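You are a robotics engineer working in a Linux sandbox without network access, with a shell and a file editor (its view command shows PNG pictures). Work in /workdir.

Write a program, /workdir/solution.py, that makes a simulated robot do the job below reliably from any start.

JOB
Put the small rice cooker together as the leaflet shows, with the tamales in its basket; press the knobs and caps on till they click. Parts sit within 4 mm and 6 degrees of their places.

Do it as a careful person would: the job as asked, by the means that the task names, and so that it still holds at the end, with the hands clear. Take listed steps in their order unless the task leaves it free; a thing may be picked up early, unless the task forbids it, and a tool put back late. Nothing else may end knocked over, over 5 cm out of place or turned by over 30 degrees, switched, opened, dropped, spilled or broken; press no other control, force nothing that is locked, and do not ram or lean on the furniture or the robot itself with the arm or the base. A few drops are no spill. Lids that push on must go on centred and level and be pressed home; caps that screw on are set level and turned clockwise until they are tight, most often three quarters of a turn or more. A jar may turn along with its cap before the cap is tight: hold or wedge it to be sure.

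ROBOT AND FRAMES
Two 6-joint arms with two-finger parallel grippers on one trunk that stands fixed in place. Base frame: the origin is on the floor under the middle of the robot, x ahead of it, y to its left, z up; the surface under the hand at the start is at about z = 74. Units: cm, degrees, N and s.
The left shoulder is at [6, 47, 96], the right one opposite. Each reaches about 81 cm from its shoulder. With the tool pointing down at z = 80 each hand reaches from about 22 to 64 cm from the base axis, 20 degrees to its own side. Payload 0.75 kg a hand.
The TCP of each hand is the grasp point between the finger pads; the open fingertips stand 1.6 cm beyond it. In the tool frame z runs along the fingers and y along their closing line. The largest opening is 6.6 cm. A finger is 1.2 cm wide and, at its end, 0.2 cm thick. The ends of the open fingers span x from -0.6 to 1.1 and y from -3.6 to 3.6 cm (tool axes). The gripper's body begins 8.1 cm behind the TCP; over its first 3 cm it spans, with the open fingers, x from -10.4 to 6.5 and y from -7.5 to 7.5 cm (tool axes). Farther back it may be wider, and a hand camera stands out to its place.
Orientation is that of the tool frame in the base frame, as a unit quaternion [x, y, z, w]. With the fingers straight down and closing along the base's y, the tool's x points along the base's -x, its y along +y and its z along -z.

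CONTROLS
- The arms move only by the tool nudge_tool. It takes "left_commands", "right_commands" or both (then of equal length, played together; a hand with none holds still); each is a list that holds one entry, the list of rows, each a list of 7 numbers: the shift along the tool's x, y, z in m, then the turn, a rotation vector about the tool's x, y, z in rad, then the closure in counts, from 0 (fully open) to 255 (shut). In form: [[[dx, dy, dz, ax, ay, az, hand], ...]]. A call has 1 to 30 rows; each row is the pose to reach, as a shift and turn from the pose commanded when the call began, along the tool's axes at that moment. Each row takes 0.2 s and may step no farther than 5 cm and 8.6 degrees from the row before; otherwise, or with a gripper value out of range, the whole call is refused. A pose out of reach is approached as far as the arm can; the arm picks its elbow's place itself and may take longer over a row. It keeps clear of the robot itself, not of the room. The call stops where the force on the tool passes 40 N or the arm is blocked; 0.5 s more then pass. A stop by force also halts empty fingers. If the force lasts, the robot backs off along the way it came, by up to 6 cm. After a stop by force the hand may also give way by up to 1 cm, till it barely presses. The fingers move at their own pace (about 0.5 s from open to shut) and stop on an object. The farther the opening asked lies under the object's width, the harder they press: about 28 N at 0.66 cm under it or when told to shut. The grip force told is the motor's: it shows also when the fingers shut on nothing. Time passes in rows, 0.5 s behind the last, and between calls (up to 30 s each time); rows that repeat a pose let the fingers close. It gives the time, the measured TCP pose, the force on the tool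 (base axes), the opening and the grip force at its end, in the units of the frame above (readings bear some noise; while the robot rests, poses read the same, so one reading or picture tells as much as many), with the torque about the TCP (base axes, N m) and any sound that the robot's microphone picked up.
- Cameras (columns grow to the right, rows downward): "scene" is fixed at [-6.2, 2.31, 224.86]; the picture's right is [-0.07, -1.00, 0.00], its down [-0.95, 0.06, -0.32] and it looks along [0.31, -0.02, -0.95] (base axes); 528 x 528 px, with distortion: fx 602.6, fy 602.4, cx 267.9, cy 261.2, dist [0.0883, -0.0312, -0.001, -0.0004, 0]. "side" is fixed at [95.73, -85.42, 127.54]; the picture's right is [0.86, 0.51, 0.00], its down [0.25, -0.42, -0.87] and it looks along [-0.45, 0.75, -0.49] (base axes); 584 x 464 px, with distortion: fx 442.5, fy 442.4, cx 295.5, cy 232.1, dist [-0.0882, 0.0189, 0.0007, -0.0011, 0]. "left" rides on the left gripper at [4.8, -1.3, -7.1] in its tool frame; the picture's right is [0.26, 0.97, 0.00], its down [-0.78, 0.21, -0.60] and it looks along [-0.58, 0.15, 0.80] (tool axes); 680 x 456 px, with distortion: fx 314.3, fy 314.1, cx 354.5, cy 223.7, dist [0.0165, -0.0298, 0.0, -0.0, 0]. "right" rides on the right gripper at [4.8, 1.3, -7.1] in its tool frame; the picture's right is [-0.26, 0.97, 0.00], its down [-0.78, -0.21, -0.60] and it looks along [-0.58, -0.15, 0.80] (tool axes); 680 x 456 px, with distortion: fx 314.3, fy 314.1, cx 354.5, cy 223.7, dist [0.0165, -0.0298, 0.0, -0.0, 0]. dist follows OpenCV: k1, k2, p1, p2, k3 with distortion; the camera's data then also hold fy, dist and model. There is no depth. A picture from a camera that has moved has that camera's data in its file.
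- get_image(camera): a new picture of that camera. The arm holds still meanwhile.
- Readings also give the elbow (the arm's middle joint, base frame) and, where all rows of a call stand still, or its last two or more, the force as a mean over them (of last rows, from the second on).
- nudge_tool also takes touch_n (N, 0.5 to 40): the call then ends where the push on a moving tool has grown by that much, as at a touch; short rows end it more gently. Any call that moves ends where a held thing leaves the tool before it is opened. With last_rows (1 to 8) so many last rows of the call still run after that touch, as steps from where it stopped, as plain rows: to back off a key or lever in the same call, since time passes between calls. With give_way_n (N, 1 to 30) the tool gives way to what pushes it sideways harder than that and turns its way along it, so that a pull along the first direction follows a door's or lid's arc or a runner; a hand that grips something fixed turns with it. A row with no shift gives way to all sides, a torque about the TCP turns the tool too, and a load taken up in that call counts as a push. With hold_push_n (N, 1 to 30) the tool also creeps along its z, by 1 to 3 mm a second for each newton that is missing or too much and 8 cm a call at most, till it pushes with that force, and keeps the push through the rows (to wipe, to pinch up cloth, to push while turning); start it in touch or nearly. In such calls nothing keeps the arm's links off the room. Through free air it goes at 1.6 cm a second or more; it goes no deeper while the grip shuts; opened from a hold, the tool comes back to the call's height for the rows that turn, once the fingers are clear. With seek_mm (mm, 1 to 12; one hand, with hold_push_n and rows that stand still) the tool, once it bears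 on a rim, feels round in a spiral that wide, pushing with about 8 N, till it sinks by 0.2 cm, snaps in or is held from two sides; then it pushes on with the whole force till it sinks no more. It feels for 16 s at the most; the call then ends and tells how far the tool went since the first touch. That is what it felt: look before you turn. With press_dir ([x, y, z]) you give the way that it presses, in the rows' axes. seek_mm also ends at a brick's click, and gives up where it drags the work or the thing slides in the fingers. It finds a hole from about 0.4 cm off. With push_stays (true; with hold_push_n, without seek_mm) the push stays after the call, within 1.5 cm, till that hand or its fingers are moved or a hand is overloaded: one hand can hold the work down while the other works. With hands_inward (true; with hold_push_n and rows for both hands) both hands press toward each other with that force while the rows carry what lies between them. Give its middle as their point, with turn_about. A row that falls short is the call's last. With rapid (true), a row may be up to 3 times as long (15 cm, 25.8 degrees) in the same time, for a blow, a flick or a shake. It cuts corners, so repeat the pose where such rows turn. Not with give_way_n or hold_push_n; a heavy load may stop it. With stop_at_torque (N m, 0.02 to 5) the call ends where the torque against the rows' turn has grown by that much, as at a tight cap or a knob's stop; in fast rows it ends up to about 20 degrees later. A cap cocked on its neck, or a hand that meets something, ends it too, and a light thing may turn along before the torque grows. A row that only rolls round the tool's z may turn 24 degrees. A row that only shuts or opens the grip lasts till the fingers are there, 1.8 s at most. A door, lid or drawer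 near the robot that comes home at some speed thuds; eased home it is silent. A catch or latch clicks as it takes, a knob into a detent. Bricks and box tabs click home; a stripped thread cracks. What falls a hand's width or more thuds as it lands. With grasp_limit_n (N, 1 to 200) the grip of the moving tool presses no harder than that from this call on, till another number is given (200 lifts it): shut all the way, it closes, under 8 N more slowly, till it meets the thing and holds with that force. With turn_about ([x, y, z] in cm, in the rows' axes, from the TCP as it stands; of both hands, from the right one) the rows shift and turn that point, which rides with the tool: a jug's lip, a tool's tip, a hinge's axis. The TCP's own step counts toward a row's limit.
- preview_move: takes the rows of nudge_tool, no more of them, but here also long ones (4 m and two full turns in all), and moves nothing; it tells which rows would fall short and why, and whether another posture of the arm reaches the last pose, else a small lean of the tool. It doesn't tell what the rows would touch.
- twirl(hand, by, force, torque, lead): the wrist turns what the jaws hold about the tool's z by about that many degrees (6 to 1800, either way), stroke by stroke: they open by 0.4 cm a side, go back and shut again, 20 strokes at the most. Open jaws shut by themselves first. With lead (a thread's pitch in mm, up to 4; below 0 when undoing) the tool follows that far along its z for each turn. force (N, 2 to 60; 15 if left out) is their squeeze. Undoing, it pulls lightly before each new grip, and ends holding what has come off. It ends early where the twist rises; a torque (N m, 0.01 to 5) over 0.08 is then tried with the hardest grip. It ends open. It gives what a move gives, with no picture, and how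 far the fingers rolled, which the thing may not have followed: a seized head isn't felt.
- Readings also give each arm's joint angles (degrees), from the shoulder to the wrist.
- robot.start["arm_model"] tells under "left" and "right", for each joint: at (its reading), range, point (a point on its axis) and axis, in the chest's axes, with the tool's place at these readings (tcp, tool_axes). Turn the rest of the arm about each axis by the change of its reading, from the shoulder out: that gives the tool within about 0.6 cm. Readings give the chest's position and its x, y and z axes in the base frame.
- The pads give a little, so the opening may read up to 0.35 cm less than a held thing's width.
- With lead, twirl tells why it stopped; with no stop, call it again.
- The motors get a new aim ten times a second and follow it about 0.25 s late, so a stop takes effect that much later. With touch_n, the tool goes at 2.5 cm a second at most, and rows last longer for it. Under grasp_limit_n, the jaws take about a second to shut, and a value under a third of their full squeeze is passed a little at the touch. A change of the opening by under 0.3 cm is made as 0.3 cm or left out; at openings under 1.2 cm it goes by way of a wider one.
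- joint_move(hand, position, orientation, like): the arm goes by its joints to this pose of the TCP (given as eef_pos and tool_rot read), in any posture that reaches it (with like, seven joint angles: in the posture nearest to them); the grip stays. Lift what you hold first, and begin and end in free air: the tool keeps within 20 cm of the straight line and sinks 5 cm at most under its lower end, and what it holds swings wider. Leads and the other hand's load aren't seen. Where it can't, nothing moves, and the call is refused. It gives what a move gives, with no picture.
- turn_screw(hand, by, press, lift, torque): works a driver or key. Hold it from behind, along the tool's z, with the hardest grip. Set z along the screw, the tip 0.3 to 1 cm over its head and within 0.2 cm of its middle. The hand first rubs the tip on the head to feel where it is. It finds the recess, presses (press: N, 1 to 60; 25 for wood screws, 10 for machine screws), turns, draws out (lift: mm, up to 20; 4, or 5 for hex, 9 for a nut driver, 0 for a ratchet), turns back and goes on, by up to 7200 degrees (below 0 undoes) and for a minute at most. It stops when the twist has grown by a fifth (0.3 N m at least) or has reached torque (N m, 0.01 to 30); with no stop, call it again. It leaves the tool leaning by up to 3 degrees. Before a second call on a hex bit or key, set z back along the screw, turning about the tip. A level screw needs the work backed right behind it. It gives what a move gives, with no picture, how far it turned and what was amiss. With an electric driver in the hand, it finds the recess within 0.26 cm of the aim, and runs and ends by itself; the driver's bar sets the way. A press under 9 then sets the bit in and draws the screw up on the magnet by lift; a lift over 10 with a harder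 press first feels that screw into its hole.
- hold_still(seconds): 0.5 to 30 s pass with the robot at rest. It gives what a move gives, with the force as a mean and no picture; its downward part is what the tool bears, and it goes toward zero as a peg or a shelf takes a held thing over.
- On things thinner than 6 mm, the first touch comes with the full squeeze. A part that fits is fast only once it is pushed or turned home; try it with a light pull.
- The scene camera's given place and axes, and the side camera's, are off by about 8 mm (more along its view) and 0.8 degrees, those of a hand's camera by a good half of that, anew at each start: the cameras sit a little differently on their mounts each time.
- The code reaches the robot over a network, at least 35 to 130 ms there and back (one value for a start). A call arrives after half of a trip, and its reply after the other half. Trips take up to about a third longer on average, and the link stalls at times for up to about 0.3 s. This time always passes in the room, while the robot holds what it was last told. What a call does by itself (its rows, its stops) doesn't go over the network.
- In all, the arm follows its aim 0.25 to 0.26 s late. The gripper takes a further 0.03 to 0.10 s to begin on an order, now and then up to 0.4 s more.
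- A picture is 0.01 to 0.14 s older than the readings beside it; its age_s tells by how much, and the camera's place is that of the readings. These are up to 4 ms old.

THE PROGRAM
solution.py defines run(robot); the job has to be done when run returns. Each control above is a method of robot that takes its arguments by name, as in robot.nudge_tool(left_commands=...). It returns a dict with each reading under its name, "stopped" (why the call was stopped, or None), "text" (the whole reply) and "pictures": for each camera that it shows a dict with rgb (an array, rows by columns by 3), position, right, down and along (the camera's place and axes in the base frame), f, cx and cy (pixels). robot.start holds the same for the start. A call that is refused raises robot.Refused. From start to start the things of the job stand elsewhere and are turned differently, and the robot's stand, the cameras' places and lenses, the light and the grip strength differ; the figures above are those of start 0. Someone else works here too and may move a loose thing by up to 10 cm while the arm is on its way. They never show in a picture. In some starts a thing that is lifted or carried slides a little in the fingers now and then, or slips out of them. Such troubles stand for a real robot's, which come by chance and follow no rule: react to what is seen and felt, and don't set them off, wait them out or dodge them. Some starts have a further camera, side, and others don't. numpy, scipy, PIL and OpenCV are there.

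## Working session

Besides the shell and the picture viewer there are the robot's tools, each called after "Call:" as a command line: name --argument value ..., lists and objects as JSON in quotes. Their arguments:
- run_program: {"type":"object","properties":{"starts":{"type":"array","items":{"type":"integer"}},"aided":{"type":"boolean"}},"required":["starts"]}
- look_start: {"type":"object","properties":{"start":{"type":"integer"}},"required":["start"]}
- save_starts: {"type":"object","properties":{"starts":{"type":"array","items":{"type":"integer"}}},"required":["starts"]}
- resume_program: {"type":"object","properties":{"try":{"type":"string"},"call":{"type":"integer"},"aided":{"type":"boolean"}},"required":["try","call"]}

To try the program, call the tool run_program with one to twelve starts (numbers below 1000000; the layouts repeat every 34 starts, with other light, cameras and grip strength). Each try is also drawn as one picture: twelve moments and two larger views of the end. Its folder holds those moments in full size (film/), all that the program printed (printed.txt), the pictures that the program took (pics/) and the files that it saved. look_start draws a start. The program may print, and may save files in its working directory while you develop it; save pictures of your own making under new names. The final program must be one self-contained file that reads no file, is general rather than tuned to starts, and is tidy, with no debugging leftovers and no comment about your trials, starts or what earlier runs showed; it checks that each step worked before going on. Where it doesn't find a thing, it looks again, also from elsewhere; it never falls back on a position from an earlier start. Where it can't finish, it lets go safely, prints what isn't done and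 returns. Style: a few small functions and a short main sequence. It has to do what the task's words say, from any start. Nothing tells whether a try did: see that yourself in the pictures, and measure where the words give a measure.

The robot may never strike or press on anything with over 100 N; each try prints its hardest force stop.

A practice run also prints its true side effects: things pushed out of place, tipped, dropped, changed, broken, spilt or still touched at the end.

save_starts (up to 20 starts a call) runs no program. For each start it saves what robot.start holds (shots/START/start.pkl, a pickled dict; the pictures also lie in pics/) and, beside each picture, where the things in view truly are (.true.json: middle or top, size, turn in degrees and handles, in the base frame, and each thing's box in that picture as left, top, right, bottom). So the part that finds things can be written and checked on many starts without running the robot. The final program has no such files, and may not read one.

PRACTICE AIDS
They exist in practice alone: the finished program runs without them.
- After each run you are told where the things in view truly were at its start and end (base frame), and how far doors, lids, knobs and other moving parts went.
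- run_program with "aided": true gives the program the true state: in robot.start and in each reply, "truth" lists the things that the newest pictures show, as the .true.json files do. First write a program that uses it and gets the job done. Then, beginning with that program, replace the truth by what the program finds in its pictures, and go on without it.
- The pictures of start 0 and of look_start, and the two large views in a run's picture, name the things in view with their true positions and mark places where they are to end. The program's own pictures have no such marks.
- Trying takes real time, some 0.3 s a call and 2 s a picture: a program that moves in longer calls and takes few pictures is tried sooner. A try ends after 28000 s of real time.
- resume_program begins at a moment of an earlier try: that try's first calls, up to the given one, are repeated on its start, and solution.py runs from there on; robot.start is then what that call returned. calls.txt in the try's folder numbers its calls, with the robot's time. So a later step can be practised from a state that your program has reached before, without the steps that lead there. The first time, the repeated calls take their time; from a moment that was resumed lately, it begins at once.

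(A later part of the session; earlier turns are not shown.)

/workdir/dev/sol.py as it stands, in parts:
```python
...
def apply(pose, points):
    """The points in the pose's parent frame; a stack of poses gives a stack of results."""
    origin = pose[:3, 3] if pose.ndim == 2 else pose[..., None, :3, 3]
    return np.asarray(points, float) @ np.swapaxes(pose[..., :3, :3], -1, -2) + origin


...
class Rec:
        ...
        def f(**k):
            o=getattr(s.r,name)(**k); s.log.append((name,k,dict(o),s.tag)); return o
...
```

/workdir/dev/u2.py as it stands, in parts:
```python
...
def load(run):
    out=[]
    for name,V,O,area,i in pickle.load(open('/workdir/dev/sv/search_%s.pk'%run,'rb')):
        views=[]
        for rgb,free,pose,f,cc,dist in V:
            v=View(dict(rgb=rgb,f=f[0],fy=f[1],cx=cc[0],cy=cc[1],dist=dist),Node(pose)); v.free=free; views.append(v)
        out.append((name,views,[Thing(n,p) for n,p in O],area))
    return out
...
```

View /workdir/runs/033_start265/film.png

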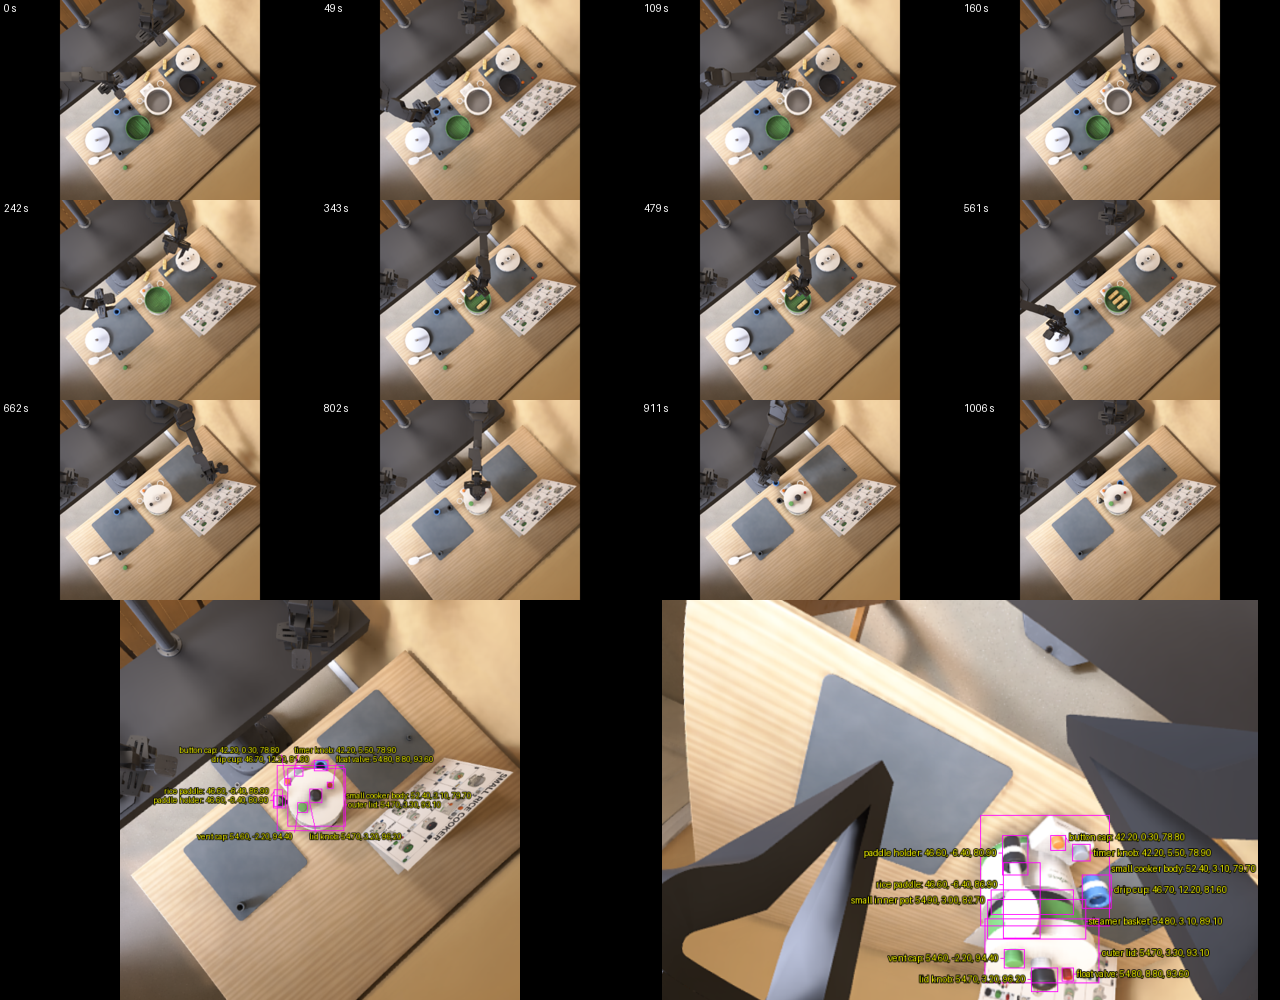

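```bash
cd /workdir/dev; cat > acc2.py <<'EOF'
import pickle,numpy as np,sys,re
rows=dict(pickle.load(open('/workdir/dev/acc.pkl','rb')))
N=['pot','basket','inner lid','outer lid']
for r in sys.argv[1:]:
    H=rows[r]; print('==',r)
    txt=open('/workdir/runs/%s/printed.txt'%r).read().split('\n')
    marks=[(int(m.group(1)),m.group(2)) for l in txt if (m:=re.match(r'\[(\d+)\] final (.*?) \d',l))]
    seen=set()
    for i,name in marks:
        if i in seen or name in('timer knob','button cap'): continue
        seen.add(i); s=''
        for n in N:
            v=H[n][H[n][:,0]<=i] if n in H else []
            if len(v): s+=' | %s %4.1f %4.1f%s (%d)'%(n[:2],*v[-1][1:3],' %2d'%v[-1][4] if n in('basket','outer lid') else '',i-v[-1][0])
        print(str(i).rjust(4),name.ljust(13),s)
EOF
python acc2.py 033_start265 032_start1037 033_start245 033_start264 026_start212 026_start208
```

```text
== 033_start265
 119 pot            | po  0.1 -0.1 (0)
 156 basket         | po  0.1 -0.0 (0) | ba  0.2 -0.0  0 (0)
 183 tamale         | po  0.1 -0.3 (0) | ba  0.2 -0.4  1 (0)
 219 tamale         | po  0.1 -0.3 (0) | ba  0.2 -0.4  1 (0)
 243 tamale         | po  0.1 -0.3 (0) | ba  0.2 -0.4  1 (0)
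 272 tamale         | po  0.1 -0.3 (0) | ba  0.2 -0.4  1 (0)
 296 tamale         | po -0.0 -0.3 (0) | ba -0.0 -0.4  2 (0)
 318 tamale         | po -0.0 -0.3 (0) | ba -0.0 -0.4  2 (0)
 339 tamale         | po -0.0 -0.3 (0) | ba -0.0 -0.4  2 (0)
 372 tamale         | po -0.0 -0.3 (0) | ba -0.0 -0.4  2 (0)
 401 tamale         | po -0.0 -0.2 (0) | ba -0.0 -0.4  2 (0)
 439 inner lid      | po -0.0 -0.2 (0) | ba -0.0 -0.4  2 (0) | in -0.1 -0.3 (0)
 469 outer lid      | po -0.0 -0.2 (0) | ba -0.0 -0.3  2 (0) | in -0.1 -0.3 (0) | ou -0.0 -0.3  1 (0)
 493 float valve    | po -0.0 -0.2 (0) | ba -0.0 -0.3  2 (0) | in  0.1 -0.4 (0) | ou  0.1 -0.3  6 (0)
 516 outer lid      | po -0.0 -0.2 (0) | ba -0.0 -0.3  2 (0) | in -0.0 -0.2 (0) | ou -0.0 -0.1  0 (0)
 540 vent cap       | po -0.0 -0.2 (0) | ba -0.0 -0.3  2 (0) | in -0.0 -0.2 (0) | ou -0.0 -0.2 -2 (0)
 579 lid knob       | po -0.0 -0.2 (0) | ba -0.1 -0.3  2 (0) | in -0.2 -0.4 (0) | ou -0.3 -0.4 -1 (0)
 602 paddle holder  | po -0.0 -0.2 (0) | ba -0.1 -0.3  2 (0) | in -0.2 -0.4 (0) | ou -0.3 -0.4 -1 (0)
 651 drip cup       | po -0.0 -0.2 (0) | ba -0.1 -0.3  2 (0) | in -0.2 -0.4 (0) | ou -0.3 -0.4 -1 (0)
 683 paddle         | po -0.0 -0.2 (0) | ba -0.1 -0.3  2 (0) | in -0.2 -0.4 (0) | ou -0.3 -0.4 -1 (0)
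== 032_start1037
 217 pot            | po -0.0  0.1 (0)
 246 basket         | po -0.0  0.1 (0) | ba  0.1  0.1 -1 (0)
 279 tamale         | po -0.0  0.1 (0) | ba  0.1  0.1 -1 (0)
 306 tamale         | po -0.0  0.1 (0) | ba  0.1  0.1 -1 (0)
 334 tamale         | po -0.0  0.1 (0) | ba  0.1  0.1 -1 (0)
 365 inner lid      | po -0.0  0.1 (0) | ba  0.0  0.2  0 (0) | in  0.0  0.2 (0)
 395 outer lid      | po -0.0  0.1 (0) | ba  0.0  0.2  0 (0) | in -0.1  0.2 (0) | ou -0.0  0.1  0 (0)
 419 float valve    | po -0.0  0.1 (0) | ba  0.0  0.2  0 (0) | in -0.1  0.2 (0) | ou -0.0  0.1  0 (0)
 445 vent cap       | po -0.0  0.1 (0) | ba  0.0  0.2 -1 (0) | in -0.0  0.1 (0) | ou -0.1  0.2 -4 (0)
 472 lid knob       | po -0.0  0.1 (0) | ba  0.0  0.2 -1 (0) | in -0.1  0.1 (0) | ou -0.2  0.2 -4 (0)
 496 paddle holder  | po -0.0  0.1 (0) | ba  0.0  0.2 -1 (0) | in -0.1  0.1 (0) | ou -0.2  0.2 -4 (0)
 518 drip cup       | po -0.0  0.1 (0) | ba  0.0  0.2 -1 (0) | in -0.1  0.1 (0) | ou -0.2  0.2 -4 (0)
 555 paddle         | po -0.0  0.1 (0) | ba  0.0  0.2 -1 (0) | in -0.1  0.1 (0) | ou -0.2  0.2 -4 (0)
== 033_start245
 228 pot            | po -0.0  0.0 (0)
 265 basket         | po -0.0  0.0 (0) | ba  0.1 -0.1 -1 (0)
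 292 tamale         | po -0.0  0.0 (0) | ba  0.1 -0.1 -1 (0)
 329 tamale         | po -0.0  0.0 (0) | ba  0.1 -0.1 -1 (0)
 355 tamale         | po -0.0  0.0 (0) | ba  0.1 -0.1 -1 (0)
 404 tamale         | po -0.0  0.0 (0) | ba  0.1 -0.1 -1 (0)
 434 inner lid      | po -0.0  0.0 (0) | ba  0.1 -0.1 -1 (0) | in  0.1 -0.1 (0)
 468 outer lid      | po -0.0  0.0 (0) | ba  0.1 -0.1 -1 (0) | in  0.2 -0.2 (0) | ou  0.1 -0.1  0 (0)
 492 float valve    | po -0.0  0.0 (0) | ba  0.1 -0.1 -1 (0) | in  0.2 -0.2 (0) | ou  0.1 -0.1  0 (0)
 518 vent cap       | po -0.0  0.0 (0) | ba  0.1 -0.1 -1 (0) | in  0.2 -0.2 (0) | ou  0.1 -0.2 -2 (0)
 543 lid knob       | po -0.0  0.0 (0) | ba  0.1 -0.1 -1 (0) | in  0.2 -0.2 (0) | ou  0.1 -0.2 -2 (0)
 566 paddle holder  | po -0.0  0.0 (0) | ba  0.1 -0.1 -1 (0) | in  0.2 -0.2 (0) | ou  0.1 -0.2 -2 (0)
 588 drip cup       | po -0.0  0.0 (0) | ba  0.1 -0.1 -1 (0) | in  0.2 -0.2 (0) | ou  0.1 -0.2 -2 (0)
 622 paddle         | po -0.0  0.0 (0) | ba  0.1 -0.1 -1 (0) | in  0.2 -0.2 (0) | ou  0.1 -0.2 -2 (0)
== 033_start264
 133 pot            | po -0.0 -0.1 (0)
 166 basket         | po -0.0 -0.0 (0) | ba  0.1  0.1  0 (0)
 210 tamale         | po -0.0 -0.0 (0) | ba  0.1  0.1  0 (0)
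 237 tamale         | po -0.0  0.1 (0) | ba -0.2  0.1  1 (0)
 260 tamale         | po -0.0  0.1 (0) | ba -0.2  0.1  1 (0)
 297 tamale         | po -0.0  0.1 (0) | ba -0.2  0.1  1 (0)
 322 tamale         | po -0.0  0.1 (0) | ba -0.2  0.1  1 (0)
 350 tamale         | po -0.1  0.0 (0) | ba -0.2 -0.1  1 (0)
 385 inner lid      | po -0.1  0.0 (0) | ba -0.2 -0.1  1 (0) | in -0.1  0.0 (0)
 416 outer lid      | po -0.1  0.0 (0) | ba -0.1 -0.1  1 (0) | in -0.0 -0.1 (0) | ou  0.1 -0.1  0 (0)
 438 float valve    | po -0.1  0.0 (0) | ba -0.1 -0.1  1 (0) | in -0.0 -0.1 (0) | ou -0.0 -0.1  3 (0)
 463 vent cap       | po -0.1  0.0 (0) | ba -0.2 -0.1  1 (0) | in -0.0 -0.1 (0) | ou -0.1 -0.1  2 (0)
 490 lid knob       | po -0.1  0.0 (0) | ba -0.2 -0.1  1 (0) | in -0.1 -0.2 (0) | ou -0.2 -0.2  2 (0)
 512 paddle holder  | po -0.1  0.0 (0) | ba -0.2 -0.1  1 (0) | in -0.1 -0.2 (0) | ou -0.2 -0.2  2 (0)
 535 drip cup       | po -0.1  0.0 (0) | ba -0.2 -0.1  1 (0) | in -0.1 -0.2 (0) | ou -0.2 -0.2  2 (0)
 596 paddle         | po -0.1  0.0 (0) | ba -0.2 -0.1  1 (0) | in -0.1 -0.2 (0) | ou -0.2 -0.2  2 (0)
== 026_start212
 119 pot            | po -0.0 -0.1 (0)
 156 basket         | po  0.1  0.0 (0) | ba  0.1  0.0  0 (0)
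 188 tamale         | po  0.1  0.0 (0) | ba  0.1  0.0  0 (0)
 222 tamale         | po  0.1  0.0 (0) | ba  0.2  0.0  0 (0)
 239 tamale         | po  0.1  0.0 (0) | ba  0.2  0.0  0 (0)
 268 tamale         | po  0.1  0.1 (0) | ba  0.2  0.0  0 (0)
 303 tamale         | po  0.1  0.0 (0) | ba  0.2  0.0  0 (0)
 335 tamale         | po  0.1  0.0 (0) | ba  0.2  0.0  0 (0)
 367 inner lid      | po  0.1  0.1 (0) | ba  0.2  0.0  0 (0) | in  0.1  0.0 (0)
 399 outer lid      | po  0.1  0.1 (0) | ba  0.2  0.0  0 (0) | in  0.3  0.0 (0) | ou  0.2 -0.1  2 (0)
 423 outer lid      | po  0.1  0.1 (0) | ba  0.2  0.0  0 (0) | in -0.0 -0.1 (0) | ou -0.0 -0.1  1 (0)
 446 float valve    | po  0.1  0.1 (0) | ba  0.2  0.0  0 (0) | in -0.0 -0.1 (0) | ou -0.0  0.0  2 (0)
 470 vent cap       | po  0.1  0.1 (0) | ba  0.1  0.0  0 (0) | in -0.0 -0.1 (0) | ou -0.0 -0.1 -1 (0)
 498 lid knob       | po -0.1 -0.1 (0) | ba -0.1 -0.3  0 (0) | in -0.2 -0.4 (0) | ou -0.2 -0.3 -1 (0)
 521 paddle holder  | po -0.1 -0.1 (0) | ba -0.1 -0.3  0 (0) | in -0.2 -0.4 (0) | ou -0.2 -0.3 -1 (0)
 546 drip cup       | po -0.1 -0.1 (0) | ba -0.1 -0.3  0 (0) | in -0.2 -0.3 (0) | ou -0.2 -0.3 -1 (0)
 570 drip cup       | po -0.1 -0.1 (0) | ba -0.1 -0.3  0 (0) | in -0.2 -0.3 (0) | ou -0.2 -0.3 -1 (0)
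 603 paddle         | po -0.1 -0.1 (0) | ba -0.1 -0.3  0 (0) | in -0.2 -0.3 (0) | ou -0.2 -0.3 -1 (0)
== 026_start208
 272 pot            | po -0.2  0.0 (0)
 307 basket         | po -0.2  0.1 (0) | ba -0.2  0.1  0 (0)
 339 tamale         | po -0.2  0.1 (0) | ba -0.2  0.1  0 (0)
 364 tamale         | po -0.1 -0.1 (0) | ba -0.2 -0.3  1 (0)
 396 tamale         | po -0.1 -0.1 (0) | ba -0.2 -0.3  1 (0)
 428 tamale         | po -0.1 -0.1 (0) | ba -0.2 -0.3  1 (0)
 449 tamale         | po -0.1 -0.1 (0) | ba -0.2 -0.3  1 (0)
 471 tamale         | po -0.1 -0.1 (0) | ba -0.2 -0.3  1 (0)
 510 inner lid      | po -0.1 -0.1 (0) | ba -0.1 -0.3  1 (0) | in -0.1 -0.2 (0)
 574 float valve    | po -0.1 -0.1 (0) | ba -0.1 -0.3  1 (0) | in -0.1 -0.2 (0) | ou -0.1 -0.1  2 (0)
 618 vent cap       | po -0.1 -0.1 (0) | ba -0.1 -0.3  1 (0) | in -0.1 -0.1 (0) | ou -0.2 -0.1  2 (0)
 644 lid knob       | po -0.1 -0.1 (0) | ba -0.1 -0.3  1 (0) | in -0.2 -0.3 (0) | ou -0.2 -0.2  2 (0)
 666 paddle holder  | po -0.1 -0.1 (0) | ba -0.1 -0.3  1 (0) | in -0.2 -0.3 (0) | ou -0.2 -0.2  2 (0)
```

```bash
cd /workdir; cat src/e_arm.py
```

```text
# ---------------------------------------------------------------- arms

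UPPER_ARM, FOREARM, HAND = 30.59, 30.0, 20.0
JOINT_AXES = (EZ, EY, EY, EZ, EY, EZ)
JOINT_RANGE = np.array([[-170, -85, 12, -171, 12, -171], [170, 81, 162, 171, 124, 171]])
STIFFNESS = np.array([160, 240, 300, 55, 110, 50])  # N m per rad
WIDEST = 6.59
PAD = np.array([0.35, 0, 1.0])


def links(q):
    """The frames of the six joints and of the tool, relative to the shoulder, for stacks of joint angles."""
    frames = [np.eye(4)]
    for i, (axis, length) in enumerate(zip(JOINT_AXES, (0, 0, UPPER_ARM, FOREARM, 0, 0))):
        frames.append(frames[-1] @ frame(length * EZ, turn(axis, q[..., i])))
    return frames[1:] + [frames[-1] @ frame(HAND * EZ)]


def joint_angles(tool):
    """The elbow-up joint angles for stacks of tool poses relative to the shoulder; NaN beyond reach."""
    wrist = tool[..., :3, 3] - HAND * tool[..., :3, 2]
    span = np.linalg.norm(wrist, axis=-1)
    span = np.where((span < UPPER_ARM + FOREARM) & (span > 5), span, np.nan)
    lift = np.degrees(np.arccos((UPPER_ARM ** 2 + span ** 2 - FOREARM ** 2) / (2 * UPPER_ARM * span)))
    elbow = np.degrees(np.arccos((span ** 2 - UPPER_ARM ** 2 - FOREARM ** 2) / (2 * UPPER_ARM * FOREARM)))
    waist, shoulder = heading(wrist), angle(wrist, EZ) - lift
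    hand = turn(EY, -shoulder - elbow) @ turn(EZ, -waist) @ tool[..., :3, :3]
    return np.stack([waist, shoulder, elbow, heading(hand[..., 2]), angle(hand[..., 2], EZ),
                     heading(hand[..., 2, :] * [-1, 1, 1])], -1)


def pointing(azimuth, tilt, roll=0.0):
    """A tool rotation whose fingers lean from straight down toward the azimuth, the camera beneath them."""
    return turn(EZ, azimuth) @ turn(EY, np.subtract(180, tilt)) @ turn(EZ, roll)


def lead(q, drift):
    """How far the command has to lead each joint against its sag, and its friction in the way it drifts."""
    out = UPPER_ARM * np.sin(np.radians(q[1])) + FOREARM * np.sin(np.radians(q[1] + q[2]))
    sag = np.array([0, 0.044 * out - 0.7, 0.45, 0, 0.3, 0])
    friction = np.array([0.14, 0.023 * out, 0.35, 0.25, 0.25, 0.2])
    return friction * drift - sag


def hand_balls(opening, side):
    """Rows of x, y, z and radius that cover the hand in the tool frame, with some room round its bulky parts."""
    balls = [(5.5, -1.45 * side, -7.8, 1.75), (4.3, -side, -10.2, 2)] + [(0, 0, z, 3.8) for z in (-12.5, -15, -18)]
    balls += [(x, y, -9, 1.8) for x in (-0.7, 0.7) for y in np.linspace(-6.4, 6.4, 7)]
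    balls += [(x, y, z, 2.2) for x in (-9, -6.5) for y in (-1, 1) for z in (-11, -13)]
    for finger in (1, -1):
        balls += [(x, finger * (opening / 2 + 1.5), z, 1.25) for x in (-1.4, 1.4) for z in (-4.6, -6.6)]
        for up in (0.1, 0.7, 1.5, 2.4, 3.5, 4.8):
            radius = 0.1 + 0.167 * up
            balls += [(x, finger * (opening / 2 + 0.1 + 0.263 * up), 1.64 - up, radius + 0.04 * up)
                      for x in (radius - 0.12 - 0.355 * up, 0.88 + 0.204 * up - radius)]
    return np.array(balls)


class Joints(Node):
    """The way from shoulder to tool; its unknowns are the offsets of the joints' readings."""

    def __init__(self, parent):
        self.parent, self.read, self.offsets = parent, np.zeros(6), np.zeros(6)

    @property
    def local(self):
        return links(self.read + self.offsets)[-1]

    def motions(self):
        *joints, tool = links(self.read + self.offsets)
        axes = [joint[:3, :3] @ axis for joint, axis in zip(joints, JOINT_AXES)]
        return np.array([np.r_[np.cross(a, tool[:3, 3] - joint[:3, 3]), a] for joint, a in zip(joints, axes)]).T

    def correct(self, step):
        self.offsets = self.offsets + np.degrees(step)


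class Arm:
    """One arm with its hand and camera. Poses are true ones; joint angles are as the motors read them."""

    def __init__(self, robot, belief, name):
        self.robot, self.belief, self.name, self.side = robot, belief, name, 1 if name == "left" else -1
        self.shoulder = frame(np.add(robot.start["chest position"], (6, 47 * self.side, 0)))
        self.base = belief.doubt(Node(self.shoulder), spread(0.9, (0.25, 0.25, 0.01)))
        self.joints = belief.doubt(Joints(self.base), np.radians([1.2, 1.2, 1.5, 3, 3, 3]))
        self.tool = belief.doubt(Node(np.eye(4), self.joints), spread(0.1, 0.25))
        self.pinch = belief.doubt(Node(frame(PAD), self.tool), spread(0.1, 1))
        self.drift, self.bias, self.grip, self.reply = np.zeros(6), np.zeros(6), 0, robot.start
        self.partner, self.held, self.grasp, self.clicked, self.snags = None, None, None, False, 0
        self.joints.read = self.arrived = joint_angles(inv(self.shoulder) @ self.read_pose())
        mount = inv(self.read_pose()) @ camera_pose(robot.start["pictures"][name])
        self.camera = belief.doubt(Node(mount, self.tool), spread(0.5, 0.3))

    def reading(self, what):
        return self.reply[f"{self.name}_{what}"]

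    def read_pose(self):
        return frame(self.reading("eef_pos"), Rotation.from_quat(self.reading("tool_rot")).as_matrix())

    @property
    def q(self):
        return self.joints.read

    def stand(self, q):
        """Takes note of new joint angles; the small error that the arm's model leaves fades as it moves."""
        keep = np.exp(-np.abs(q - self.q) @ [1, 1, 1, 0.4, 0.4, 0.3] / 60)
        self.joints.read = q
        self.tool.local = twisted(np.eye(4), keep * twist_between(np.eye(4), self.tool.local))
        self.belief.doubt(self.tool, spread(0.1, 0.25) * np.sqrt(1.01 - keep ** 2), keep)

    def solve(self, poses):
        return joint_angles(inv(self.base.pose) @ poses @ inv(self.tool.local)) - self.joints.offsets

    def pose_at(self, q):
        return self.base.pose @ links(q + self.joints.offsets)[-1] @ self.tool.local

    def balls(self, q, opening):
        """Centres and radii of balls that cover the arm, for stacks of joint angles."""
        frames, hand = links(q + self.joints.offsets), hand_balls(opening, self.side)
        shoulder, elbow, wrist, tool = (self.base.pose @ frames[i] for i in (1, 2, 4, 6))
        steps = np.linspace(0, 1, 8)[:, None]
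        limbs = [a[..., None, :3, 3] * (1 - steps) + b[..., None, :3, 3] * steps for a, b in ((shoulder, elbow), (elbow, wrist))]
        return np.concatenate([apply(tool @ self.tool.local, hand[:, :3]), *limbs], -2), np.r_[hand[:, 3], [6] * 8, [4.5] * 8]

    def send(self, poses, **options):
        """One call through command poses that are given relative to the present command."""
        rows = [[*(pose[:3, 3] / 100), *Rotation.from_matrix(pose[:3, :3]).as_rotvec(), self.grip] for pose in poses]
        try:
            reply = self.robot.nudge_tool(**{f"{self.name}_commands": [np.array(rows, float).tolist()]}, **options)
        except self.robot.Refused as refusal:
            raise Trouble(f"the {self.name} arm refused: {refusal}") from refusal
        for arm in (self, self.partner):
            arm.reply = reply
            q = joint_angles(inv(arm.shoulder) @ arm.read_pose())
            if not np.isnan(q).any():
                arm.stand(q)
        self.arrived = self.q
        self.clicked |= any(sound in str(self.reply.get("heard")) for sound in ("snap", "click"))
        if self.reply.get("heard"):  # DBG
            note("heard", self.reply["heard"])  # DBG
        if self.reply["stopped"]:
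            self.drift, self.bias = np.zeros(6), np.zeros(6)
            raise Trouble(f"the {self.name} arm was stopped: {self.reply['stopped']}")

    def command(self, commands, pace):
        """Moves the command through these joint angles, the first being the present ones."""
        poses = links(evenly(np.array(commands), pace))[-1]
        for first in range(0, len(poses) - 1, 29):
            part = inv(poses[first]) @ poses[first + 1:first + 30]
            self.send([*part, part[-1]])

    def go(self, path, pace=1.0):
        """Goes through the joint angles of the path, leading each joint by its friction."""
        commands = [self.arrived + lead(self.arrived, self.drift)]
        for before, q in zip([self.q, *path], path):
            self.drift = np.clip(self.drift + (q - before) / 0.04, -1, 1)
            commands += [before + lead(before, self.drift), q + lead(q, self.drift)]
        self.command(commands, pace)

    def push(self, force):
        """Bends the soft joints so that the pads press straight down with this force on what bears them."""
        motions = self.joints.motions()
        lever = motions[:3] + np.cross(motions[3:].T, self.joints.local[:3, :3] @ PAD).T
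        before, self.bias = self.bias, np.degrees(-force * lever[2] / 100 / STIFFNESS)
        self.command([self.q + before, self.q + self.bias], 0.35)

    def line(self, goal):
        """The joint angles along a straight way to a pose."""
        start = self.tool.pose
        twist = twist_between(start, goal)
        count = int(np.linalg.norm(twist * [1, 1, 1, 15, 15, 15])) + 1
        path = self.solve(np.array([twisted(start, twist * (i + 1) / count) for i in range(count)]))
        if not np.all((path > JOINT_RANGE[0] - 4) & (path < JOINT_RANGE[1] + 3)):
            raise Trouble(f"the {self.name} arm cannot reach there")
        return path

    def move(self, goal, pace=0.35):
        self.go(self.line(goal), pace)

    def lag(self, goal):
        """From where the pads would be at the goal to where they are."""
        return apply(self.tool.pose, PAD) - apply(goal, PAD)

    def set_fingers(self, opening, **options):
        self.grip = float(np.clip(255 * (1 - opening / WIDEST), 0, 255))
        for _ in range(3):
            with contextlib.suppress(Trouble):
                return self.send([np.eye(4)] * 2, **options)

    @property
    def opening(self):
        return self.reading("opening")


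def evenly(path, pace):
    """Joint angles along the path, a row apart, with a soft start and end."""
    path = np.concatenate([np.linspace(a, b, 6, endpoint=False) for a, b in zip(path, path[1:])] + [path[-1:]])
    poses = links(path)[-1]
    shift = np.linalg.norm(np.diff(poses[:, :3, 3], axis=0), axis=1)
    swing = Rotation.from_matrix((inv(poses[:-1]) @ poses[1:])[:, :3, :3]).magnitude()
    way = np.r_[0, np.cumsum(np.maximum(shift / 4.0, np.degrees(swing) / 7.5) / pace + 1e-9)]
    speed = np.convolve(np.ones(int(way[-1]) + 1), np.ones(1 if way[-1] < 1 else 3))
    marks = np.r_[0, np.cumsum(speed)] / speed.sum() * way[-1]
    return np.stack([np.interp(marks, way, joint) for joint in path.T], 1)
```

```bash
cd /workdir/dev; cat > acc3.py <<'EOF'
import pickle,numpy as np,sys,re
rows=dict(pickle.load(open('/workdir/dev/acc.pkl','rb')))
N=['basket','inner lid','outer lid']
r,a,b=sys.argv[1],int(sys.argv[2]),int(sys.argv[3])
H=rows[r]; txt=open('/workdir/runs/%s/printed.txt'%r).read().split('\n')
log=pickle.load(open('/workdir/runs/%s/log.pkl'%r,'rb'))
for i in range(a,b+1):
    s=''
    for n in N:
        v=H[n][H[n][:,0]==i] if n in H else []
        s+=' | %s %4.1f %4.1f%s'%(n[:2],*v[-1][1:3],' %2d'%v[-1][4] if n in('outer lid',) else '') if len(v) else ' | --'
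    print(i,log[i][0][:5],s,' ;'.join(re.sub(' +',' ',l.split('] ',1)[1])[:70] for l in txt if l.startswith('[%d]'%i) and l.split()[1] in('peck','push','down','risen','over','placed')))
EOF
python acc3.py 033_start265 552 579; python acc3.py 026_start212 482 498;  python acc3.py 032_start1037 431 445
```

```text
552 nudge  | ba -0.0 -0.3 | in -0.0 -0.2 | ou -0.0 -0.2 -2 
553 nudge  | ba -0.0 -0.3 | in -0.0 -0.2 | ou -0.0 -0.2 -2 
554 get_i  | ba -0.0 -0.3 | in -0.0 -0.2 | ou -0.0 -0.2 -2 over lid knob 0.00/0.46 off [0.1 0.15 3.45] t0.0 y0.0 | err [-0.02 0.0
555 nudge  | ba -0.0 -0.3 | in -0.0 -0.2 | ou -0.0 -0.2 -2 
556 get_i  | ba -0.0 -0.3 | in -0.0 -0.2 | ou -0.0 -0.2 -2 over lid knob 0.00/0.46 off [ 0.03 -0.05 2.16] t0.1 y0.0 | err [0.01 0
557 nudge  | ba -0.0 -0.3 | in -0.0 -0.2 | ou -0.0 -0.2 -2 
558 nudge  | ba -0.0 -0.3 | in -0.0 -0.2 | ou -0.0 -0.2 -2 
559 nudge  | ba -0.0 -0.3 | in -0.0 -0.2 | ou -0.0 -0.2 -2 peck [0.05 0.01 0.35] of 0.9 F 2.6 [1.6, -1.5, 3.3]
560 nudge  | ba -0.0 -0.3 | in -0.0 -0.2 | ou -0.0 -0.2 -2 
561 nudge  | ba -0.0 -0.3 | in -0.0 -0.2 | ou -0.0 -0.2 -2 down lid knob 0.00 off [0.06 0.03 0.17] t0.4 y0.0 hand [ 0. 0. -0.04] 
562 nudge  | ba -0.0 -0.3 | in -0.2 -0.4 | ou -0.2 -0.4 -2 push 8 [-0.17 0.19 0.13] [2.4, -3.4, 5.1]
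563 nudge  | ba -0.0 -0.4 | in -0.2 -0.4 | ou -0.2 -0.4 -2 push 15 [-0.19 0.2 0.12] [10.8, -9.3, 13.8]
564 nudge  | ba -0.1 -0.4 | in -0.2 -0.4 | ou -0.3 -0.4 -2 push 21 [-0.19 0.24 0.1 ] [8.0, -8.0, 16.3]
565 nudge  | ba -0.1 -0.4 | in -0.2 -0.4 | ou -0.3 -0.4 -1 push 27 [-0.31 0.36 -0.14] [4.7, -3.9, 15.6]
566 nudge  | ba -0.1 -0.3 | in -0.2 -0.4 | ou -0.3 -0.4 -1 
567 nudge  | ba -0.1 -0.3 | in -0.1 -0.3 | ou -0.2 -0.3 -1 
568 get_i  | ba -0.1 -0.3 | in -0.1 -0.3 | ou -0.2 -0.3 -1 over lid knob 0.00/0.47 off [0.42 0.35 3.43] t0.8 y0.0 | err [-0.01 -0
569 nudge  | ba -0.1 -0.3 | in -0.1 -0.3 | ou -0.2 -0.3 -1 
570 get_i  | ba -0.1 -0.3 | in -0.1 -0.3 | ou -0.2 -0.3 -1 over lid knob 0.00/0.49 off [0.16 0.09 2.23] t0.6 y0.0 | err [ 0.03 -0
571 nudge  | ba -0.1 -0.3 | in -0.1 -0.3 | ou -0.2 -0.3 -1 
572 nudge  | ba -0.1 -0.3 | in -0.1 -0.3 | ou -0.2 -0.3 -1 
573 nudge  | ba -0.1 -0.3 | in -0.2 -0.4 | ou -0.3 -0.4 -1 peck [-0.07 0.05 0.17] of 0.9 F 0.5 [4.2, -2.8, 5.2] ;down lid knob 0.00 off [-0.11 -0.14 0.17] t0.1 y0.0 hand [-0.33 -0. -0
574 nudge  | ba -0.1 -0.3 | in -0.2 -0.4 | ou -0.2 -0.4 -1 push 8 [-0.11 0.12 0.12] [3.8, -3.9, 14.9]
575 nudge  | ba -0.1 -0.4 | in -0.2 -0.4 | ou -0.3 -0.4 -1 push 15 [-0.12 0.15 0. ] [4.1, -5.7, 15.8]
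576 nudge  | ba -0.1 -0.3 | in -0.2 -0.4 | ou -0.3 -0.4 -1 
577 nudge  | ba -0.1 -0.3 | in -0.2 -0.4 | ou -0.3 -0.4 -1 
578 nudge  | ba -0.1 -0.3 | in -0.2 -0.4 | ou -0.3 -0.4 -1 
579 get_i  | ba -0.1 -0.3 | in -0.2 -0.4 | ou -0.3 -0.4 -1 placed lid knob 0.65/0.50 off [-0.01 0.03 0.02] t0.1 y0.0 | err [-0.02
482 nudge  | ba  0.1  0.0 | in -0.0 -0.1 | ou -0.0 -0.1 -1 
483 nudge  | ba  0.1  0.0 | in -0.0 -0.1 | ou -0.0 -0.1 -1 
484 get_i  | ba  0.1  0.0 | in -0.0 -0.1 | ou -0.0 -0.1 -1 over lid knob 0.00/0.50 off [-0.03 -0.07 3.62] t0.3 y0.0 | err [-0.04 
485 nudge  | ba  0.1  0.0 | in -0.0 -0.1 | ou -0.0 -0.1 -1 
486 get_i  | ba  0.1  0.0 | in -0.0 -0.1 | ou -0.0 -0.1 -1 over lid knob 0.00/0.42 off [ 0.09 -0.02 2.24] t0.2 y0.0 | err [-0.03 
487 nudge  | ba  0.1  0.0 | in -0.0 -0.1 | ou -0.0 -0.1 -1 
488 nudge  | ba  0.1  0.0 | in -0.0 -0.1 | ou -0.0 -0.1 -1 
489 nudge  | ba  0.1  0.0 | in -0.0 -0.1 | ou -0.0 -0.1 -1 peck [ 0.04 -0. 0.24] of 0.9 F 3.4 [0.6, -1.5, 3.6]
490 nudge  | ba  0.1  0.0 | in  0.1  0.0 | ou -0.0  0.0 -1 down lid knob 0.00 off [-0.03 0.07 0.19] t0.9 y0.0 hand [-0.16 0.01 -0
491 nudge  | ba  0.1 -0.1 | in -0.0 -0.1 | ou -0.1 -0.1 -1 push 8 [-0.04 0.07 0.17] [11.1, -11.5, 7.7]
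492 nudge  | ba  0.1 -0.1 | in -0.1 -0.2 | ou -0.1 -0.2 -1 push 15 [-0.1 0.17 0.13] [9.2, -8.2, 11.6]
493 nudge  | ba -0.0 -0.2 | in -0.2 -0.3 | ou -0.2 -0.3 -1 push 21 [-0.19 0.23 0.11] [8.4, -9.9, 18.5]
494 nudge  | ba -0.1 -0.3 | in -0.3 -0.4 | ou -0.3 -0.4 -1 push 27 [-0.23 0.31 0. ] [7.4, -7.4, 22.5]
495 nudge  | ba -0.1 -0.3 | in -0.2 -0.4 | ou -0.2 -0.4 -1 
496 nudge  | ba -0.1 -0.3 | in -0.2 -0.4 | ou -0.2 -0.3 -1 
497 nudge  | ba -0.1 -0.3 | in -0.2 -0.4 | ou -0.2 -0.3 -1 
498 get_i  | ba -0.1 -0.3 | in -0.2 -0.4 | ou -0.2 -0.3 -1 placed lid knob 0.66/0.52 off [-0.06 -0.03 0. ] t0.1 y0.0 | err [-0.06
431 nudge  | ba  0.0  0.2 | in -0.1  0.2 | ou -0.0  0.1  0 
432 nudge  | ba  0.0  0.2 | in -0.1  0.2 | ou -0.0  0.1  0 
433 get_i  | ba  0.0  0.2 | in -0.1  0.2 | ou -0.0  0.1  0 over vent cap 0.00/0.48 off [0.17 0.18 4.32] t1.0 y0.0 | err [-0.03 -0
434 nudge  | ba  0.0  0.2 | in -0.1  0.2 | ou -0.0  0.1  0 
435 get_i  | ba  0.0  0.2 | in -0.1  0.2 | ou -0.0  0.1  0 over vent cap 0.00/0.17 off [-0.07 -0.01 1.99] t0.3 y0.0 | err [-0. -0
436 nudge  | ba  0.0  0.2 | in -0.1  0.2 | ou -0.0  0.1  0 
437 nudge  | ba  0.0  0.2 | in -0.1  0.2 | ou -0.0  0.1  0 
438 nudge  | ba  0.0  0.2 | in -0.1  0.2 | ou -0.0  0.1  0 peck [-0.03 0.09 0.33] of 0.9 F 1.4 [2.8, 2.6, 3.6]
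439 nudge  | ba  0.0  0.2 | in -0.1  0.2 | ou -0.0  0.1 -1 down vent cap 0.00 off [-0.06 0.02 0.15] t0.4 y0.0 hand [ 0.01 -0. 0.0
440 nudge  | ba  0.0  0.2 | in -0.1  0.2 | ou -0.1  0.2 -3 push 8 [ 0. -0.16 -0.11] [13.8, 13.2, 6.8]
441 nudge  | ba  0.0  0.2 | in -0.0  0.1 | ou -0.0  0.1 -4 push 15 [-0.01 -0.27 -0.23] [8.3, 7.4, 8.7]
442 nudge  | ba  0.0  0.2 | in -0.0  0.1 | ou -0.0  0.1 -4 
443 nudge  | ba  0.0  0.2 | in -0.0  0.1 | ou -0.1  0.2 -4 
444 nudge  | ba  0.0  0.2 | in -0.0  0.1 | ou -0.1  0.2 -4 
445 get_i  | ba  0.0  0.2 | in -0.0  0.1 | ou -0.1  0.2 -4 placed vent cap 0.67/0.64 off [ 0.01 -0.03 -0.01] t0.1 y0.0 | err [0.0
```

```bash
cd /workdir/dev; cat > acc4.py <<'EOF'
import glob,re,numpy as np,pickle,sys
from scipy.spatial.transform import Rotation as R
np.set_printoptions(precision=2,suppress=True,linewidth=200)
D={}
for r in sys.argv[1:]:
  for run in sorted(glob.glob('/workdir/runs/%s_start*'%r)):
    try: log=pickle.load(open(run+'/log.pkl','rb'))
    except Exception: continue
    part=None
    for l in open(run+'/printed.txt'):
        if m:=re.match(r'\[(\d+)\] plan (.*?) (left|right) .* tilt (\S+)',l): part,arm,tilt=m.group(2),m.group(3),float(m.group(4))
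        if m:=re.match(r'\[(\d+)\] down ',l):
            i0=int(m.group(1)); o=log[i0][2]; 
            if arm+'_eef_pos' not in o: continue
            pad=lambda o:np.array(o[arm+'_eef_pos'])+R.from_quat(o[arm+'_tool_rot']).apply([.35,0,1])
            p0=pad(o); out=p0[:2]-[6,47 if arm=='left' else -47]; dist=np.linalg.norm(out); out/=dist; side=np.array([-out[1],out[0]])*(1 if arm=='left' else -1)
        if m:=re.match(r'\[(\d+)\] push (\d+)',l):
            i=int(m.group(1))
            if i==i0: continue
            d=pad(log[i][2])-p0; f=np.array(log[i][2][arm+'_contact_force'])
            i0=i if False else i0
            key=(run,i)
            if key in D.setdefault('seen',set()): continue
            D['seen'].add(key)
            D.setdefault((part,int(m.group(2))),[]).append([d[:2]@out,d[:2]@side,d[2],f[:2]@out,f[2],tilt,dist])
del D['seen']
for k in sorted(D):
    v=np.array(D[k]); print(k,len(v),'out,side,z,Fout,Fz,tilt,dist',v.mean(0),'sd',v.std(0)[:3])
EOF
OMP_NUM_THREADS=1 python acc4.py 032 033 027 026
```

```text
('button cap', 8) 36 out,side,z,Fout,Fz,tilt,dist [-0.01  0.02 -0.15 -1.9  11.55 23.33 59.38] sd [0.03 0.03 0.04]
('button cap', 15) 3 out,side,z,Fout,Fz,tilt,dist [ 0.03 -0.01 -0.22  8.4  18.03 21.67 59.82] sd [0.02 0.03 0.02]
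('lid knob', 8) 39 out,side,z,Fout,Fz,tilt,dist [-0.    0.01 -0.04  2.84 13.49 33.21 62.69] sd [0.06 0.02 0.03]
('lid knob', 15) 37 out,side,z,Fout,Fz,tilt,dist [-0.05  0.02 -0.13  5.3  18.38 33.92 63.15] sd [0.07 0.03 0.05]
('lid knob', 21) 7 out,side,z,Fout,Fz,tilt,dist [-0.14  0.02 -0.14  8.23 19.24 35.71 63.37] sd [0.15 0.04 0.08]
('lid knob', 27) 3 out,side,z,Fout,Fz,tilt,dist [-0.39  0.01 -0.22  8.79 19.   36.67 64.54] sd [0.1  0.05 0.06]
('timer knob', 8) 40 out,side,z,Fout,Fz,tilt,dist [-0.    0.   -0.09 -0.72 12.79 22.12 56.49] sd [0.03 0.03 0.07]
('timer knob', 15) 32 out,side,z,Fout,Fz,tilt,dist [-0.01  0.   -0.15  1.55 17.17 22.19 56.22] sd [0.03 0.03 0.07]
('timer knob', 21) 8 out,side,z,Fout,Fz,tilt,dist [ 0.01 -0.01 -0.17  2.38 19.89 20.62 53.82] sd [0.02 0.02 0.05]
('timer knob', 27) 1 out,side,z,Fout,Fz,tilt,dist [-0.01 -0.08 -0.22  8.27 23.   20.   52.99] sd [0. 0. 0.]
('vent cap', 8) 36 out,side,z,Fout,Fz,tilt,dist [-0.06 -0.01 -0.26  1.14  9.93 37.08 63.1 ] sd [0.07 0.05 0.08]
('vent cap', 15) 14 out,side,z,Fout,Fz,tilt,dist [-0.13  0.   -0.37  3.56 14.81 37.5  64.46] sd [0.14 0.08 0.09]
('vent cap', 21) 2 out,side,z,Fout,Fz,tilt,dist [-0.44 -0.01 -0.4   9.35 15.55 30.   64.88] sd [0.14 0.03 0.01]
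```

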